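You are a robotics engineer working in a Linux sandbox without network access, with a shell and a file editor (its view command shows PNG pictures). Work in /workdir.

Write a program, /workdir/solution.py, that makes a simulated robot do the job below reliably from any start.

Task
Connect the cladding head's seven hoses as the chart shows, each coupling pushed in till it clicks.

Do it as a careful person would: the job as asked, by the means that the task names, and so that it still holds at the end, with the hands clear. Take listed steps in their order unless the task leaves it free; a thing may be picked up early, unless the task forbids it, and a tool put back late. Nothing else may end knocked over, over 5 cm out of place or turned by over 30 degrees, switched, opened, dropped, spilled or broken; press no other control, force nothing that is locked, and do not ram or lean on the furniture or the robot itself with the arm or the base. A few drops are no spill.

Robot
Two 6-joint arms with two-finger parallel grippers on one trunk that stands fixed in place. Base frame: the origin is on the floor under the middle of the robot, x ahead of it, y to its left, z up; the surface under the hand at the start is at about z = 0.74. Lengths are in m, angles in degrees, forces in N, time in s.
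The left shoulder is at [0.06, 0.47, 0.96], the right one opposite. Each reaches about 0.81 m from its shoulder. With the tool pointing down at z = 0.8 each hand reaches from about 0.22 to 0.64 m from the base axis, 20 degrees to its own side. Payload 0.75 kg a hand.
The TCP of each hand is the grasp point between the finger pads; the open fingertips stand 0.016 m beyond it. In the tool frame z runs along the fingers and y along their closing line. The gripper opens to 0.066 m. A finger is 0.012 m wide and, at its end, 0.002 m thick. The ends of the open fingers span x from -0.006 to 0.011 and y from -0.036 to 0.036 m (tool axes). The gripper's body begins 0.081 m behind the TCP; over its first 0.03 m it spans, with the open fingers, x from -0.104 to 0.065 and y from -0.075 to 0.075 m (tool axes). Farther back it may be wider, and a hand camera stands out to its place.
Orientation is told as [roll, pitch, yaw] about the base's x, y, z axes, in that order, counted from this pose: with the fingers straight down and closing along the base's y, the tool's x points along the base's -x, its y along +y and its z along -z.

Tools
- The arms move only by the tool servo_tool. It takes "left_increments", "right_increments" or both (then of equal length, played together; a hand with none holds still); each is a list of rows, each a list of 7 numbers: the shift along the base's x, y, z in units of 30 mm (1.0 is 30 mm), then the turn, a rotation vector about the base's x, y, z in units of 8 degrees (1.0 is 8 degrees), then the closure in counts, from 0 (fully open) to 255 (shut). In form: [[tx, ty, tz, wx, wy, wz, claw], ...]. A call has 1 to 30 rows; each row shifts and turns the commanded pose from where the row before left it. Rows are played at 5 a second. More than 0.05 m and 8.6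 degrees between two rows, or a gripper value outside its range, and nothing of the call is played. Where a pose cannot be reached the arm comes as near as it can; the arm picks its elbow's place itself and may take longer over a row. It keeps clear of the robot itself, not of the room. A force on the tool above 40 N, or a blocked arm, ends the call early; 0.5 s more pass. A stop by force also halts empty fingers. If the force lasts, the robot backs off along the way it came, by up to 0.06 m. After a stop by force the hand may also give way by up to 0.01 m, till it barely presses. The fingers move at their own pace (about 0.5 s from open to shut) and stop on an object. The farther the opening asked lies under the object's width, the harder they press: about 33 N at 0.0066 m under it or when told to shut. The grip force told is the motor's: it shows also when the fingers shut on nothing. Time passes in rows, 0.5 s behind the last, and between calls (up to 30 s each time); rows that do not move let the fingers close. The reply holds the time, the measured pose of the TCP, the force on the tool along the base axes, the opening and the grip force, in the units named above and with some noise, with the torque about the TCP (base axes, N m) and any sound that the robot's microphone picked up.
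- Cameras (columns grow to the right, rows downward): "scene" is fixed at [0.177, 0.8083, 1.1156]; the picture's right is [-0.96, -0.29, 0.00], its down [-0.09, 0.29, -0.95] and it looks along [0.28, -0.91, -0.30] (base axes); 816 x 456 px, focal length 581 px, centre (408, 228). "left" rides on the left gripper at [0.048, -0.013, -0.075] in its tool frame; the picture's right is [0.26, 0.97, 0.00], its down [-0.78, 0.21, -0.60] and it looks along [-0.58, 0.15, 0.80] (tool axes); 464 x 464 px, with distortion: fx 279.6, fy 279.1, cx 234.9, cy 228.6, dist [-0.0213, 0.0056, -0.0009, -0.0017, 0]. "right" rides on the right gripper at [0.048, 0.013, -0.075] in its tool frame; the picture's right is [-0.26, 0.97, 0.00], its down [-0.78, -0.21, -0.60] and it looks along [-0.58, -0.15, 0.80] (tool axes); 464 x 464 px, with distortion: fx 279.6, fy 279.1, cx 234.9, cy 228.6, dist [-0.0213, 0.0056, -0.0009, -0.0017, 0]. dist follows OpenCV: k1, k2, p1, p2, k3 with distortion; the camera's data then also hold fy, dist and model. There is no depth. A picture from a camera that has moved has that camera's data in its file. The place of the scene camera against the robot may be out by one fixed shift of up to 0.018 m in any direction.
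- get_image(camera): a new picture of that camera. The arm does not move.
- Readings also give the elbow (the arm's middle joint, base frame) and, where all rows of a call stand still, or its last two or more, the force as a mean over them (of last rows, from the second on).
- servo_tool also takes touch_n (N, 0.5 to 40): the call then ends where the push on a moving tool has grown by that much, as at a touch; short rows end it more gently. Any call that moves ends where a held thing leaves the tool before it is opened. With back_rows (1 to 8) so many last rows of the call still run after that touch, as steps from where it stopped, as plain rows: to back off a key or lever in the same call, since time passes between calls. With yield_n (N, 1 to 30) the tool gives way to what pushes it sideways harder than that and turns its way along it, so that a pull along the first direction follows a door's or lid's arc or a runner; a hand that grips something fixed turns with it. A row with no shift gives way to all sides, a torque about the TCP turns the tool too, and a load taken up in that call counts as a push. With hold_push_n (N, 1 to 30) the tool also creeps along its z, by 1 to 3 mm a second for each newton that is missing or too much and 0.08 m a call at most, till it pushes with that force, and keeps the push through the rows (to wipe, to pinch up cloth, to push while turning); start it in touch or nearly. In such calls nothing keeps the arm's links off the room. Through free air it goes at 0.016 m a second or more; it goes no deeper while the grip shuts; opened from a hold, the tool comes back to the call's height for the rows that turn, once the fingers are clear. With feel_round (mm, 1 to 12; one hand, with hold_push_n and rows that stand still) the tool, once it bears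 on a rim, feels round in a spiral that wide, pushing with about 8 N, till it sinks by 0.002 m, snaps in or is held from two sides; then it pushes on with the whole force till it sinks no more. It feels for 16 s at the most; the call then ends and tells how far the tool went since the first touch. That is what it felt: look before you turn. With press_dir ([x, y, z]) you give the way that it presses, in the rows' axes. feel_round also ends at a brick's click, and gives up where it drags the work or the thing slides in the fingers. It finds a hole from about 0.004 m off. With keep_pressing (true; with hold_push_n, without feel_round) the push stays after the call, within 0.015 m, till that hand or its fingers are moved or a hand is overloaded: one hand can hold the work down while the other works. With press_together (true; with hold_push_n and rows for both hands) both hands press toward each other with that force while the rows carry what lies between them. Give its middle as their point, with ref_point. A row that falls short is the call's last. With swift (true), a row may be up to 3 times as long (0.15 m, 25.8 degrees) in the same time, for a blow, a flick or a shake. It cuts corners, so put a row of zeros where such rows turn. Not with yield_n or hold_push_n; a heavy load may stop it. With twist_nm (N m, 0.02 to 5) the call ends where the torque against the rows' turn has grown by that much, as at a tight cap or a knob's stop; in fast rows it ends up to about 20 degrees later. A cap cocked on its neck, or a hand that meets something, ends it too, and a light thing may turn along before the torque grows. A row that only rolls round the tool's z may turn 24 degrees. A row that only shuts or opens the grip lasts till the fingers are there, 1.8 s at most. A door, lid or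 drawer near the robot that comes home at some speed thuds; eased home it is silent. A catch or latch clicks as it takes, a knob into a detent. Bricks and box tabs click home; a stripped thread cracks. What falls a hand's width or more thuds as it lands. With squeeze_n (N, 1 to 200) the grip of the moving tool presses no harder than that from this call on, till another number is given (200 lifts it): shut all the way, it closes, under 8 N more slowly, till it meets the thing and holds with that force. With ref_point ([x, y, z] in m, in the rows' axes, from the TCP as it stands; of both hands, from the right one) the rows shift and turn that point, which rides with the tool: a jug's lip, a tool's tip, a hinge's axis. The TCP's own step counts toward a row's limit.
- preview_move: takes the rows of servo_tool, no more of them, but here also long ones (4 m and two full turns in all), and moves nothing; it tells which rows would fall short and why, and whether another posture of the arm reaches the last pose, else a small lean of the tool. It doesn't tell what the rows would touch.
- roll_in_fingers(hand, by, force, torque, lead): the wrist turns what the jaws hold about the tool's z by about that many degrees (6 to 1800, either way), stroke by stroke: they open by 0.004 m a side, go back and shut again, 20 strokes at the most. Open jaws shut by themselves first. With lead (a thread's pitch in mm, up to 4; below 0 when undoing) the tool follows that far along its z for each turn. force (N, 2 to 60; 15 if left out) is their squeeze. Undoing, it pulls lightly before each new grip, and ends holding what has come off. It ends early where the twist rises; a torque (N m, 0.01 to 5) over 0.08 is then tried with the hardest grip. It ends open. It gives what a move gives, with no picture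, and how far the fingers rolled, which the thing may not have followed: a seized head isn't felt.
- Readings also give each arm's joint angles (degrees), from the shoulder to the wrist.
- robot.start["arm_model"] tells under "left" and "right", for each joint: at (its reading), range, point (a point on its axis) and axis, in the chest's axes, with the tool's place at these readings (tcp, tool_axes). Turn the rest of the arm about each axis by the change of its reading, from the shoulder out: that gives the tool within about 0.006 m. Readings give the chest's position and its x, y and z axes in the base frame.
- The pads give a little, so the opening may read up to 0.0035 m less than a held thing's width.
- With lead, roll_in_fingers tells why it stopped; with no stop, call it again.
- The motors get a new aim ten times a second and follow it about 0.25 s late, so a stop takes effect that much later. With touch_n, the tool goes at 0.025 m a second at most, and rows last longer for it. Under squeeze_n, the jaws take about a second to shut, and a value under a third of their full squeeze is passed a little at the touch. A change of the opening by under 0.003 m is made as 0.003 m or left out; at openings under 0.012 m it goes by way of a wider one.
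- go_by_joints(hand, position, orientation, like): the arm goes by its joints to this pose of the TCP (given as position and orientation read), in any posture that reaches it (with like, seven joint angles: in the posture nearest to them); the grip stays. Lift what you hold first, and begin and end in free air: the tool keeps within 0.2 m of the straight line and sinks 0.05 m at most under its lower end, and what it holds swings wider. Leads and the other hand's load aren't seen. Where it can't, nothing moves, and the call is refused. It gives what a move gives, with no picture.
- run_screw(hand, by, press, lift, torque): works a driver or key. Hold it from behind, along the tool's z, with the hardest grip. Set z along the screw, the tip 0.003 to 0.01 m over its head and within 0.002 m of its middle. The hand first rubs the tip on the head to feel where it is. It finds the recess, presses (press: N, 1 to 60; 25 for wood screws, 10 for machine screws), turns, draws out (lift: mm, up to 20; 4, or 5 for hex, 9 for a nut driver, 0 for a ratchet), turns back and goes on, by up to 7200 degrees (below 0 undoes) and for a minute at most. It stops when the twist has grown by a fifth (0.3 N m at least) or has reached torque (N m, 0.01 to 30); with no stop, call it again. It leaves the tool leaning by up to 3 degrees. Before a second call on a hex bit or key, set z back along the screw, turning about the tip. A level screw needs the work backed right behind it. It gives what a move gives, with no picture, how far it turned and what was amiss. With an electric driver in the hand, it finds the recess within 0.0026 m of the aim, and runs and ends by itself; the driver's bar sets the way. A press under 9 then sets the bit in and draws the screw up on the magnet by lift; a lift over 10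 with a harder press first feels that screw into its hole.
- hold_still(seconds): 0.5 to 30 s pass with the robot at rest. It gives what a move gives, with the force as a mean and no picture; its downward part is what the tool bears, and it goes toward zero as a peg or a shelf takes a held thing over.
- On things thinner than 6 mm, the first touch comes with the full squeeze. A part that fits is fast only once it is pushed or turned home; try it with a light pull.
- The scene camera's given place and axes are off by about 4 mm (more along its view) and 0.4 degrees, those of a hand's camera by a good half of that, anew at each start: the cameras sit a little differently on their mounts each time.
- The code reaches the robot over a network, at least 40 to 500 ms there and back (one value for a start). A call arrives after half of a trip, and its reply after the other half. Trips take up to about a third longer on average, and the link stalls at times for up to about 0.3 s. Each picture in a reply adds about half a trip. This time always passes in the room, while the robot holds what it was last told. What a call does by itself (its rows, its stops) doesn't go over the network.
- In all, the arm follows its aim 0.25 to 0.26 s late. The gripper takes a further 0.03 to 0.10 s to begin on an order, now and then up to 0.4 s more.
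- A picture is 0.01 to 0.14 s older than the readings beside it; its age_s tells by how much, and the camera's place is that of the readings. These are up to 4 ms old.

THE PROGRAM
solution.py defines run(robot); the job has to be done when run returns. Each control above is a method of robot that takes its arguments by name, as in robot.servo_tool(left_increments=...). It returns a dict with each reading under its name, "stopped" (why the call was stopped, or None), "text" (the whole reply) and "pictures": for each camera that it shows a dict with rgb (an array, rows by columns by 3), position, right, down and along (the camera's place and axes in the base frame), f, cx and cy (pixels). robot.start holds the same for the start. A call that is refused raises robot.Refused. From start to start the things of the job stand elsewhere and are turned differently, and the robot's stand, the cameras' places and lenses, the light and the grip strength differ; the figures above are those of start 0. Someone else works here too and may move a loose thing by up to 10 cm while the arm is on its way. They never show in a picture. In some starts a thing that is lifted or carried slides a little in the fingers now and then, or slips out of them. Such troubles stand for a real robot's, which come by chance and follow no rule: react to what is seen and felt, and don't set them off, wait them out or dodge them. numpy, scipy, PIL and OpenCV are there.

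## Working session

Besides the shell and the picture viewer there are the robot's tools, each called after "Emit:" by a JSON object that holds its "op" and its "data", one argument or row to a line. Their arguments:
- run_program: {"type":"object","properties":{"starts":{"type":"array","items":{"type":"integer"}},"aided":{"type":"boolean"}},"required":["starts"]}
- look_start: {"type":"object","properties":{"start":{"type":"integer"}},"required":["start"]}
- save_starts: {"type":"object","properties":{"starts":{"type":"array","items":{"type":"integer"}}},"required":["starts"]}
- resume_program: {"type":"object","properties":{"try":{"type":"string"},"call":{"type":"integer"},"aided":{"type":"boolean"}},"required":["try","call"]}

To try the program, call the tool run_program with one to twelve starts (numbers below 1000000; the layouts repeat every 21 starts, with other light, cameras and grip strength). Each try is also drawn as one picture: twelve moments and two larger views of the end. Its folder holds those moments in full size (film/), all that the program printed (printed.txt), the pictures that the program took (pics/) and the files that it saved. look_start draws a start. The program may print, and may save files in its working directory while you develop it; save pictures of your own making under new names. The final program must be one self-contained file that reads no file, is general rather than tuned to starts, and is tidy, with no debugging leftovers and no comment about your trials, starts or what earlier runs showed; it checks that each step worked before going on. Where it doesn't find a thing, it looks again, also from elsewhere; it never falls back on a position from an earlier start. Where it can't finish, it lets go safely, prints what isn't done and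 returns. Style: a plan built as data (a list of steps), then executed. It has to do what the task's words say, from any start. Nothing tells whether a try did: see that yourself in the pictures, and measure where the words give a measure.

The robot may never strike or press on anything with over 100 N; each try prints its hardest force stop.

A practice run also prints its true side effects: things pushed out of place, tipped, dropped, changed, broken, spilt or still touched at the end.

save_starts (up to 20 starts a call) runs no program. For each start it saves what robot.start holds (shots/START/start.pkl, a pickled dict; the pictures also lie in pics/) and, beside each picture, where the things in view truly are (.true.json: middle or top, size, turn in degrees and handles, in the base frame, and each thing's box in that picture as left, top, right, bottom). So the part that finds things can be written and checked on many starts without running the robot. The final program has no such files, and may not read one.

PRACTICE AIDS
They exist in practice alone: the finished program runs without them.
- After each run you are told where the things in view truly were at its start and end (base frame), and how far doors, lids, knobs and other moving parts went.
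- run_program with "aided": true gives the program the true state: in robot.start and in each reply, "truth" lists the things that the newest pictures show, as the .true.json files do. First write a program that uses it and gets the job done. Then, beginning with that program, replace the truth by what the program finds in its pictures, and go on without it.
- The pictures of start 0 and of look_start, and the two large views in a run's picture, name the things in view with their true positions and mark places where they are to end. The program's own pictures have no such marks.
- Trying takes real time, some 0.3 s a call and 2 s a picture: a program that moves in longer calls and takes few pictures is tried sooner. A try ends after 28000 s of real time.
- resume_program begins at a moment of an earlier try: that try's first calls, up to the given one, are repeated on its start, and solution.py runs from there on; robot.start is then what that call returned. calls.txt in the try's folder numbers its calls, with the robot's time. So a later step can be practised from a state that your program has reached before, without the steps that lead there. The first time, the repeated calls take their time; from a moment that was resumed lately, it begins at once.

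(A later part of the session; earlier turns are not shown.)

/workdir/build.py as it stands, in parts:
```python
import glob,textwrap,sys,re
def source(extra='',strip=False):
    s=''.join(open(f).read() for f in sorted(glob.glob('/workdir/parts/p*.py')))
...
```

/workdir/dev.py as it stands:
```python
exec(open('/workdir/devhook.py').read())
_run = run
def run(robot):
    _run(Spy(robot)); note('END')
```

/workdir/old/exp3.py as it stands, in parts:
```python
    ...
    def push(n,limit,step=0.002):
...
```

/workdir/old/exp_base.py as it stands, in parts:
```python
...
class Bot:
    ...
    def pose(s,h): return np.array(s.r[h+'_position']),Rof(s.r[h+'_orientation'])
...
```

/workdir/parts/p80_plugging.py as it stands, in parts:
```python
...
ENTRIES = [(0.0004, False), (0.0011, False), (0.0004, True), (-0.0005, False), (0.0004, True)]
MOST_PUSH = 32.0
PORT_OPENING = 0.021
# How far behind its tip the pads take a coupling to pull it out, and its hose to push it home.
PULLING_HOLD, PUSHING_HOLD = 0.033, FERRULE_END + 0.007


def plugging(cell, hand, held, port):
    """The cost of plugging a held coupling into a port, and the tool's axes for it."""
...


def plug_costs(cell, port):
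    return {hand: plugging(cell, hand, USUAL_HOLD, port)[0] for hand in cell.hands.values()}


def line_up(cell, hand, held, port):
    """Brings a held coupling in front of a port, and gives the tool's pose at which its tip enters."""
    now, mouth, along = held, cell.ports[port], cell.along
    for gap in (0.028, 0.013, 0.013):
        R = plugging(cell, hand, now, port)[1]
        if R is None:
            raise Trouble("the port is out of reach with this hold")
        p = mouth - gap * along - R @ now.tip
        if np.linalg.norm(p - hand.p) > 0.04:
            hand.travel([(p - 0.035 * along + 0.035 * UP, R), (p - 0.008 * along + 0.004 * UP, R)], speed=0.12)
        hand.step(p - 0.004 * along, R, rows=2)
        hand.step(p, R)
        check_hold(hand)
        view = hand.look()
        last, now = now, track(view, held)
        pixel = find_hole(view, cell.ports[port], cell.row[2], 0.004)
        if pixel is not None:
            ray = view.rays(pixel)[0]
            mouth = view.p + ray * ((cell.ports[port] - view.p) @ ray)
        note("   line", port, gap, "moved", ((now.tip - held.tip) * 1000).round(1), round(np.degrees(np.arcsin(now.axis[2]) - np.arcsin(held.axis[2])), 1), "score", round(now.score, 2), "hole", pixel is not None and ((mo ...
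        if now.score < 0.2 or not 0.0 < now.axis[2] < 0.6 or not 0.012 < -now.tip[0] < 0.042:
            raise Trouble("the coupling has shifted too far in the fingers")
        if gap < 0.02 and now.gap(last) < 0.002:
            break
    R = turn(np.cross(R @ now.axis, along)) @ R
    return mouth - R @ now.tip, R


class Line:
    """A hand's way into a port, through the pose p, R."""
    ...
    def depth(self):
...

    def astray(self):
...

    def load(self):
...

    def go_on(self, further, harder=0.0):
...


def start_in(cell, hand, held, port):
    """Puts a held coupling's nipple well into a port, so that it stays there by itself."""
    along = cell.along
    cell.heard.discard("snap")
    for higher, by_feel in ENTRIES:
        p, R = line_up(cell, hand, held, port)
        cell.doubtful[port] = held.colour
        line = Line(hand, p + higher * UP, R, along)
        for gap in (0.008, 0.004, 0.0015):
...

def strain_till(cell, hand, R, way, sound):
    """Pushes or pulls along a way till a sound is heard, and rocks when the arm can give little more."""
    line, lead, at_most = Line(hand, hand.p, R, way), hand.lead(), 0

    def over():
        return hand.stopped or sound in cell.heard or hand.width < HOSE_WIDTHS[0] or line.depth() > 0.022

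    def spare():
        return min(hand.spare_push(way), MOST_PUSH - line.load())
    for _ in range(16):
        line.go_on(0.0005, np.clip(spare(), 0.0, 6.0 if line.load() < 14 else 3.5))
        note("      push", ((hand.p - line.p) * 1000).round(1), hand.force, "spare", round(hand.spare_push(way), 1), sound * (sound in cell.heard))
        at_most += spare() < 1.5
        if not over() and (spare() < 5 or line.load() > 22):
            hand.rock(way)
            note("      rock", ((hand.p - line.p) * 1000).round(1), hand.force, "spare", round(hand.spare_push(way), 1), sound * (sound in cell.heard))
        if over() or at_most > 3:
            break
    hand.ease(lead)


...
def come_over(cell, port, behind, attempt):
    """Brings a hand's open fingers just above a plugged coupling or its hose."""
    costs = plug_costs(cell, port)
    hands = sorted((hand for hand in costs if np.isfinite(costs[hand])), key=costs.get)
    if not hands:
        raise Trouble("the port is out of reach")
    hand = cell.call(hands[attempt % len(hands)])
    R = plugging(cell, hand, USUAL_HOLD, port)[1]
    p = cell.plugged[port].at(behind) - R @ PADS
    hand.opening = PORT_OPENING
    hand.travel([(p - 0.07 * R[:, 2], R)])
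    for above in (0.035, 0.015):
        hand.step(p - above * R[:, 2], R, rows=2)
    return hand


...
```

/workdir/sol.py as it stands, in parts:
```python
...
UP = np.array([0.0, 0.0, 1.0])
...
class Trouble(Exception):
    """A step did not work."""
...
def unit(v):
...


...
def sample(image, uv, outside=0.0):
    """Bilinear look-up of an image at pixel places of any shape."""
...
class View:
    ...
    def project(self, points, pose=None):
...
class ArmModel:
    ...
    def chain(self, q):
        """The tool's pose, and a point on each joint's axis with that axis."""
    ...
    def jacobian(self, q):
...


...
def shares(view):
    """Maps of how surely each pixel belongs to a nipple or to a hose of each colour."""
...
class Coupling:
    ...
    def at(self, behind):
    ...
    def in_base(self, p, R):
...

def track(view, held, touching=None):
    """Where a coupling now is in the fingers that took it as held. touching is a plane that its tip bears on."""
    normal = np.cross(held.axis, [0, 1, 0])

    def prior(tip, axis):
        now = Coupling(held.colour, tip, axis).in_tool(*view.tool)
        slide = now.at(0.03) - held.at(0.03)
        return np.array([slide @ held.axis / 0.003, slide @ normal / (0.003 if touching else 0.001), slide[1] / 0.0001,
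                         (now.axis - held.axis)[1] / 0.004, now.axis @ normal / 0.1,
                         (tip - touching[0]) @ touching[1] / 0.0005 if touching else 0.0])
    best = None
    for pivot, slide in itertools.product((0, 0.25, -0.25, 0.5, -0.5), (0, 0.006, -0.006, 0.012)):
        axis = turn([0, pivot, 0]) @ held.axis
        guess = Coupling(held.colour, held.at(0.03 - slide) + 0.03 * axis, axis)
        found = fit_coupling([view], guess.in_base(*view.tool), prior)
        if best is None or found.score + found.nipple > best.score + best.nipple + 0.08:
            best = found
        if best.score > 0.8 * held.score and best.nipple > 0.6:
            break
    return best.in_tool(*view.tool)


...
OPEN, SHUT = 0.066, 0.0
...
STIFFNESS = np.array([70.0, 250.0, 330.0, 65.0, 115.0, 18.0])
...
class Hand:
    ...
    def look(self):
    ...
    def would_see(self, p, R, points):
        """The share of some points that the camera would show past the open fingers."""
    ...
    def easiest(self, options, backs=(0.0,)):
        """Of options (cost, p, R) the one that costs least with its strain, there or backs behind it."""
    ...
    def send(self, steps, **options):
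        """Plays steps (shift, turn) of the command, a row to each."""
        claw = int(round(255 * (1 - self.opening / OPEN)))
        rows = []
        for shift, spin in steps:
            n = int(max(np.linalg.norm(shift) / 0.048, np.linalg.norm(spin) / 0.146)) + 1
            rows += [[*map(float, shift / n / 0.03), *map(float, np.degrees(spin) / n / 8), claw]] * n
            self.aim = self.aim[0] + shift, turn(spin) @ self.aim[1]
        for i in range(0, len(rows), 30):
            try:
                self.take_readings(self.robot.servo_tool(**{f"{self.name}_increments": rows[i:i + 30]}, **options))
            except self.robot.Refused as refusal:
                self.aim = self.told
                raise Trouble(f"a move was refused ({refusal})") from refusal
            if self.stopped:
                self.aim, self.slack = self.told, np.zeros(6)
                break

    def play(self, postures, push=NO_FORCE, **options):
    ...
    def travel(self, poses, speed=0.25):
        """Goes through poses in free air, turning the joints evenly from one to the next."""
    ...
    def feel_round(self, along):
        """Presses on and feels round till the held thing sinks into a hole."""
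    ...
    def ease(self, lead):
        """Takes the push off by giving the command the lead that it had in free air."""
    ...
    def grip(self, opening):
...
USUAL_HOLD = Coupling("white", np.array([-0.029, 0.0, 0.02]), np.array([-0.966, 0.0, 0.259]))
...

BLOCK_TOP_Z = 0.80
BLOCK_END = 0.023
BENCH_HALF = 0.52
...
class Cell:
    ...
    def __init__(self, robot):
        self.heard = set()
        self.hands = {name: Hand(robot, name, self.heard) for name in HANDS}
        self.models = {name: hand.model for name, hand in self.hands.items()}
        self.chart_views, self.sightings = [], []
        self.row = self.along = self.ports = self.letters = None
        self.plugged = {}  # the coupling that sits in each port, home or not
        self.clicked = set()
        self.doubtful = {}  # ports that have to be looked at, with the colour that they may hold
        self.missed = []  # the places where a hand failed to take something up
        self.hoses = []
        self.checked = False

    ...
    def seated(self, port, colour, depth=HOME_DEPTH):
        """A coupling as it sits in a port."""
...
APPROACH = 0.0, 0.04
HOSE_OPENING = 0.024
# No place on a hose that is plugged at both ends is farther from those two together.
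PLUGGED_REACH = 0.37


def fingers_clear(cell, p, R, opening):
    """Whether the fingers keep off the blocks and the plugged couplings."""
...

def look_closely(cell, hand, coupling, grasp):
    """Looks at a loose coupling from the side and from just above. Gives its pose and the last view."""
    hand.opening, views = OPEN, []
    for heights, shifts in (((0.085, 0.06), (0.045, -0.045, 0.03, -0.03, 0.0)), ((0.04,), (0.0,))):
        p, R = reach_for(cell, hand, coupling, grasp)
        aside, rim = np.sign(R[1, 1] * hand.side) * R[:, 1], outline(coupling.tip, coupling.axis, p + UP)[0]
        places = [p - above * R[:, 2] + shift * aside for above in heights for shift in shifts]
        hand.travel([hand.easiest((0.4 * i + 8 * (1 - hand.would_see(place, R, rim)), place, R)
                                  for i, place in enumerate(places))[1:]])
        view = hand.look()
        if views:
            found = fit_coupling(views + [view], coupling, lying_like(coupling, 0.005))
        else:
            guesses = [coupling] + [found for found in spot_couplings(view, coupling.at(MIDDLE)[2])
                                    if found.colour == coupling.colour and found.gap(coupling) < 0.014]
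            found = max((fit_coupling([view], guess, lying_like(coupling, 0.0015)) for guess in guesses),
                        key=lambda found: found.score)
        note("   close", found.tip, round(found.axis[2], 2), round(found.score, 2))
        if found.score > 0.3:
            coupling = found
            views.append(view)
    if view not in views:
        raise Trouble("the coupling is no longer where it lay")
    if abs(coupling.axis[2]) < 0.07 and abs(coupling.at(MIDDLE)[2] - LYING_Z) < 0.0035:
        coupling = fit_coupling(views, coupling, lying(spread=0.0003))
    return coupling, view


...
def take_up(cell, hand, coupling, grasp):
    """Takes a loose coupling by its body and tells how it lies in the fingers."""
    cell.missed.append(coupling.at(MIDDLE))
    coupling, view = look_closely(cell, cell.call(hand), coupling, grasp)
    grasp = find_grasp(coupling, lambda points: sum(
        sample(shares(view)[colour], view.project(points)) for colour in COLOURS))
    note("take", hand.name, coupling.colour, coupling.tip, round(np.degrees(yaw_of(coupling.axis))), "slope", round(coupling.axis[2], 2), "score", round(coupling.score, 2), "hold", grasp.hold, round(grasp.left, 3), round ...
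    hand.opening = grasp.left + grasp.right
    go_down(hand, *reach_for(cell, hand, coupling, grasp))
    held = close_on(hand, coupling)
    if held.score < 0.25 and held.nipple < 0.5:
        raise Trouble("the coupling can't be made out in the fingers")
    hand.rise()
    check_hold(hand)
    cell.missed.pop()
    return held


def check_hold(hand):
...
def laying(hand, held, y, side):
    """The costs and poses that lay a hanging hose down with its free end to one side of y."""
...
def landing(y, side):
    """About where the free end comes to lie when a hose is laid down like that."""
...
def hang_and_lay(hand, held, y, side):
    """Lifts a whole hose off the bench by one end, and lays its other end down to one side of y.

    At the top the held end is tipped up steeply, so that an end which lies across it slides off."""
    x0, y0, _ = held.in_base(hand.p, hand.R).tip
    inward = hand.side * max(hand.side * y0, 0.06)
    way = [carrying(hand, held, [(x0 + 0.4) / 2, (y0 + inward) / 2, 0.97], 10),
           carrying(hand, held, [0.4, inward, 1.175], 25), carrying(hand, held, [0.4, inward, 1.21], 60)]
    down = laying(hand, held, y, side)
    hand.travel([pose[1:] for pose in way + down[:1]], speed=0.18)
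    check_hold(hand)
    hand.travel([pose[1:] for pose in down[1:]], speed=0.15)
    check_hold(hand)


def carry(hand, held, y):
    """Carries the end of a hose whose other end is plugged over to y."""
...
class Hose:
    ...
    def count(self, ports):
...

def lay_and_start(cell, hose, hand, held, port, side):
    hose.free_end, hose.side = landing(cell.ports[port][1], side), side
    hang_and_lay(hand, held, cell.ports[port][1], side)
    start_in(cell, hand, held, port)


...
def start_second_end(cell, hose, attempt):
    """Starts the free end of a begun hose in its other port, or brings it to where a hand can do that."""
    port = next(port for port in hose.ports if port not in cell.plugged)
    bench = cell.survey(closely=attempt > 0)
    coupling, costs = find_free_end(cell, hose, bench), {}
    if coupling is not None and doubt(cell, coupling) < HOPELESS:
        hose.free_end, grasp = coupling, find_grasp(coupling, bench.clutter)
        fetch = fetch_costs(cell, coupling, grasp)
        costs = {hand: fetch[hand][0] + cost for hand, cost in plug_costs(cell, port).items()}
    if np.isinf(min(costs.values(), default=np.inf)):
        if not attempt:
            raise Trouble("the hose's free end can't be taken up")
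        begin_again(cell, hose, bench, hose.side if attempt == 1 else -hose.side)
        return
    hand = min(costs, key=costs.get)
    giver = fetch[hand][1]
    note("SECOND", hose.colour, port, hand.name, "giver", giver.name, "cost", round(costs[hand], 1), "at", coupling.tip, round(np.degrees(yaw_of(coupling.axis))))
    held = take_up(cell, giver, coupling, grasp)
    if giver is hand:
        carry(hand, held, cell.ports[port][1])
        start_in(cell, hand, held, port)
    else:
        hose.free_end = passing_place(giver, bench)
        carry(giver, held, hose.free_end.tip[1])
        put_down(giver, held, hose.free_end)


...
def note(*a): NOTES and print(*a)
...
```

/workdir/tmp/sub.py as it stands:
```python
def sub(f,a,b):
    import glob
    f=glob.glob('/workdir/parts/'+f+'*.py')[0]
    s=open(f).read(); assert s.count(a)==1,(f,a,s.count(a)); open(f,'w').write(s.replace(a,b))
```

View /workdir/tmp/a.png

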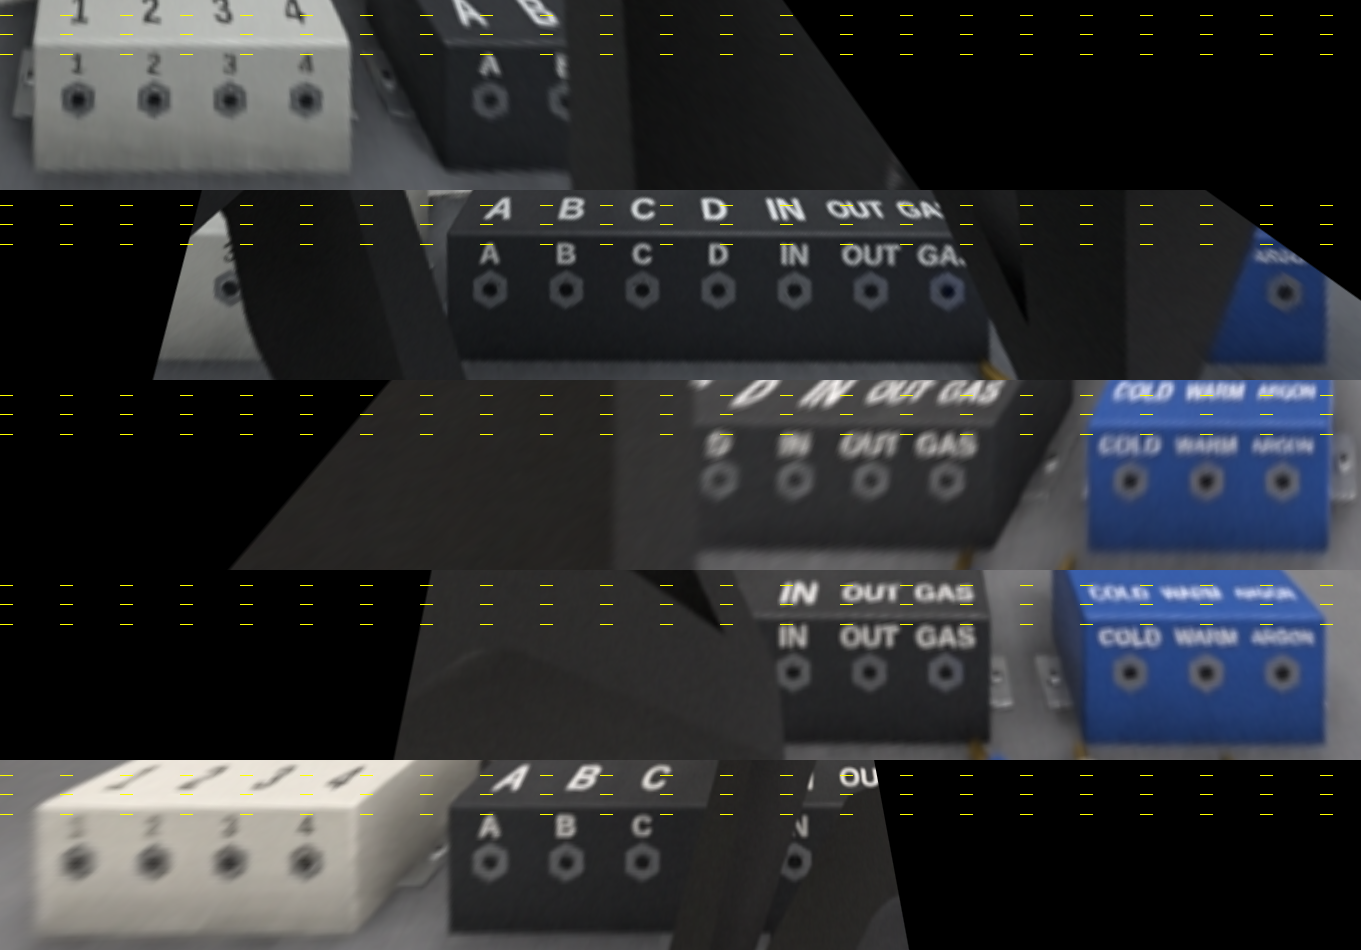

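```bash
cd /workdir && cp -r parts old/parts_028 && cat > tmp/e29.py <<'E'
from sub import sub
sub('p60','BLOCK_TOP_Z = 0.80\n','BLOCK_TOP_Z = 0.806\n')
sub('p60','''        self.missed = []  # the places where a hand failed to take something up
''','''        self.missed = []  # the places where a hand failed to take something up
        self.failed = []  # hand and port of each start of a coupling that came to nothing
''')
sub('p70','''def look_closely(cell, hand, coupling, grasp):''','''def way_clear(cell, hand, p, R):
    """Whether the wide open fingers get from where they are to a pose, even if they sag."""
    return all(fingers_clear(cell, hand.p + share * (p - hand.p) - 0.006 * UP, R, OPEN) for share in (1, 0.8, 0.6, 0.4))


def look_closely(cell, hand, coupling, grasp):''')
sub('p70','''    for heights, shifts in (((0.085, 0.06), (0.045, -0.045, 0.03, -0.03, 0.0)), ((0.04,), (0.0,))):
''','''    for heights, shifts in CLOSE_LOOKS:
''')
sub('p70','''        hand.travel([hand.easiest((0.4 * i + 8 * (1 - hand.would_see(place, R, rim)), place, R)
                                  for i, place in enumerate(places))[1:]])
''','''        hand.travel([hand.easiest((0.4 * i + 8 * (1 - hand.would_see(place, R, rim)), place, R)
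                                  for i, place in enumerate(places) if way_clear(cell, hand, place, R))[1:]])
''')
sub('p70','''HOSE_OPENING = 0.024
''','''HOSE_OPENING = 0.024
# The two close looks at a coupling: the heights above the grasp and the shifts aside to choose from.
CLOSE_LOOKS = ((0.085, 0.06, 0.105), (0.045, -0.045, 0.03, -0.03, 0.0)), ((0.04, 0.055, 0.07, 0.085, 0.105), (0.0,))
''')
sub('p70','''        hand.step(p - above * R[:, 2], R, rows=2)
        if hand.stopped or (p''','''        hand.step(p - above * R[:, 2], R, rows=max(2, int(np.linalg.norm(p - hand.p) / 0.016)))
        if hand.stopped or (p''')
sub('p70','''    hand.opening = grasp.left + grasp.right
    go_down''','''    hand.grip(grasp.left + grasp.right)
    go_down''')
sub('p70','''    down = laying(hand, held, y, side)
    hand.travel([pose[1:] for pose in way + down[:1]], speed=0.18)
''','''    for nearer in (0.0, 0.03, 0.06, 0.1):
        down = laying(hand, held, y + hand.side * nearer, side)
        if all(np.isfinite(pose[0]) for pose in down):
            break
    hand.travel([pose[1:] for pose in way if np.isfinite(pose[0])] + [down[0][1:]], speed=0.18)
''')
sub('p50','''        self.aim, self.slack = self.told, np.zeros(6)

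    def lead''','''        give = self.model.jacobian(self.q)[:3].T @ self.force / STIFFNESS
        self.aim, self.slack = self.model.chain(self.q - give)[:2], np.zeros(6)

    def lead''')
sub('p40','''def track(view, held, touching=None):''','''def bare_nipple(view, held):
    """How long a piece of a held coupling's nipple is to be seen."""
    now, step = held.in_base(*view.tool), 0.0005
    aside = unit(np.cross(now.axis, now.tip - view.p))
    strip = now.at(np.arange(-0.012, 0.03, step))[:, None] + np.arange(-14, 15)[:, None] * step * aside
    widths = sample(shares(view)["brass"], view.project(strip)).sum(1) * step
    return np.minimum(widths / 0.003, 1).sum() * step


def track(view, held, touching=None):''')
sub('p80','''    return {hand: plugging(cell, hand, USUAL_HOLD, port)[0] for hand in cell.hands.values()}
''','''    return {hand: plugging(cell, hand, USUAL_HOLD, port)[0] + 2.5 * cell.failed.count((hand, port))
            for hand in cell.hands.values()}
''')
sub('p80','''    """Brings a held coupling in front of a port, and gives the tool's pose at which its tip enters."""''',
'''    """Brings a held coupling in front of a port. Gives the tool's pose at which its tip enters, and its hold."""''')
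sub('p80','''    return mouth - R @ now.tip, R
''','''    return mouth - R @ now.tip, R, now
''')
sub('p80','''PORT_OPENING = 0.021
''','''PORT_OPENING = 0.021
# How deep a nipple slides in before it meets the catch, and how much of it is then to be seen at most.
STARTED_DEPTH, MOST_BARE = 0.0085, 0.0085
''')
s=open('/workdir/parts/p80_plugging.py').read()
a=s.index('def start_in'); b=s.index('def strain_till')
s=s[:a]+'''def slide_in(hand, line, by_feel):
    """Takes a nipple from just before a port into it, as far as it goes under a light push."""
    idle = line.load()
    if by_feel:
        hand.feel_round(line.along)
        if line.astray() < 0.0045:
            line.p = hand.p - line.depth() * line.along
    else:
        line.go_on(0.0035)
    for _ in range(7):
        if (hand.stopped or line.astray() > 0.0035 or line.depth() > STARTED_DEPTH
                or line.load() - idle > (12 if line.depth() > 0.0035 else 7)):
            break
        line.go_on(0.002, 1.5)
        note("      in", ((hand.p - line.p) * 1000).round(1), hand.force)


def start_in(cell, hand, held, port):
    """Puts a held coupling's nipple well into a port, so that it stays there by itself."""
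    along = cell.along
    cell.heard.discard("snap")
    for higher, by_feel in ENTRIES:
        p, R, now = line_up(cell, hand, held, port)
        cell.doubtful[port] = held.colour
        line = Line(hand, p + higher * UP, R, along)
        for gap in (0.008, 0.004, 0.0015):
            hand.step(line.p - gap * along, R)
        check_hold(hand)
        lead = hand.lead()
        note("   front", ((hand.p - p) * 1000).round(1), hand.force)
        slide_in(hand, line, by_feel)
        view = hand.look()
        bare = bare_nipple(view, now)
        entered = bare < MOST_BARE and line.depth() > 0.005
        note("   entered?", entered, round(line.depth() * 1000, 1), "bare", round(bare * 1000, 1), "load", round(line.load(), 1), "feel", by_feel)
        hand.ease(lead)
        check_hold(hand)
        if entered or "snap" in cell.heard:
            hand.grip(PORT_OPENING)
            cell.plugged[port] = cell.seated(port, held.colour, STARTED_DEPTH)
            del cell.doubtful[port]
            return
        if bare > MOST_BARE + 0.002:
            held = track(view, held, (cell.ports[port] + 0.0005 * along, along))
        for _ in range(4):
            if line.depth() > -0.01:
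                line.go_on(-0.007)
    raise Trouble("the nipple did not go into the port")


'''+s[b:]
open('/workdir/parts/p80_plugging.py','w').write(s)
sub('p90','''def lay_and_start(cell, hose, hand, held, port, side):
    hose.free_end, hose.side = landing(cell.ports[port][1], side), side
    hang_and_lay(hand, held, cell.ports[port][1], side)
    start_in(cell, hand, held, port)
''','''@contextlib.contextmanager
def trying(cell, hand, port):
    """Remembers it if a hand fails to get a coupling into a port, so that other ways are preferred."""
    try:
        yield
    except Trouble:
        cell.failed.append((hand, port))
        raise


def lay_and_start(cell, hose, hand, held, port, side):
    hose.free_end, hose.side = landing(cell.ports[port][1], side), side
    with trying(cell, hand, port):
        hang_and_lay(hand, held, cell.ports[port][1], side)
        start_in(cell, hand, held, port)
''')
sub('p90','''        carry(hand, held, cell.ports[port][1])
        start_in(cell, hand, held, port)
''','''        with trying(cell, hand, port):
            carry(hand, held, cell.ports[port][1])
            start_in(cell, hand, held, port)
''')
E
cd tmp && python3 e29.py && cd .. && python3 build.py dev.py && python3 -c "import sol" && cat parts/p45_bench.py | head -20; grep -c "entered? True" runs/028_start1*/notes.txt | head -3; grep -h "entered? True" runs/028*/notes.txt | awk '{print $6}' | sort -n | awk '{a[NR]=$1} END{print a[1],a[int(NR*0.05)],a[int(NR*0.25)],a[int(NR*0.5)],a[int(NR*0.75)],a[int(NR*0.95)]}'; grep -h regrip runs/028*/notes.txt | awk '{print $5}' | sort -n | uniq -c
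```

```text
# ---------------------------------------------------------------- the hoses on the bench

MAP_PIXEL = 0.0015
MAP_CORNER = np.array([0.14, -0.72])
HOSE_STEP, HOSE_STEPS = 0.005, 79
HOSE_Z = 0.744
HOME_DEPTH = 0.013
UNTRACED = 40.0


def map_at(chart, points):
    return sample(chart, (points[..., 1::-1] - MAP_CORNER[::-1]) / MAP_PIXEL)


class Bench:
    """A map of the hoses and the loose couplings, from pictures taken above them."""

    def __init__(self, views, possible):
        x, y = MAP_CORNER[:, None, None] + MAP_PIXEL * np.mgrid[:266, :960]
        grid = np.stack([x, y, np.full_like(x, HOSE_Z)], -1)
runs/028_start11/notes.txt:14
runs/028_start12/notes.txt:14
runs/028_start13/notes.txt:13
5.6 7.1 8.2 8.7 9.0 9.8
      2 0.0
      2 0.004
      1 0.0041
     11 0.0042
     23 0.0043
     25 0.0044
     33 0.0045
     39 0.0046
      9 0.0047
     11 0.0048
      3 0.0049
      6 0.005
      1 0.0051
```

```bash
cd /workdir && cat > tmp/e30.py <<'E'
from sub import sub
sub('p80','''        bare = bare_nipple(view, now)
        entered = bare < MOST_BARE and line.depth() > 0.005
''','''        bare, depth = bare_nipple(view, now), line.depth()
        entered = bare < MOST_BARE and depth > 0.005
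''')
sub('p80','cell.seated(port, held.colour, STARTED_DEPTH)','cell.seated(port, held.colour, min(depth, STARTED_DEPTH))')
E
cd tmp && python3 e30.py && cd .. && python3 build.py dev.py && python3 -c "import sol"
```

```text
(no output)
```

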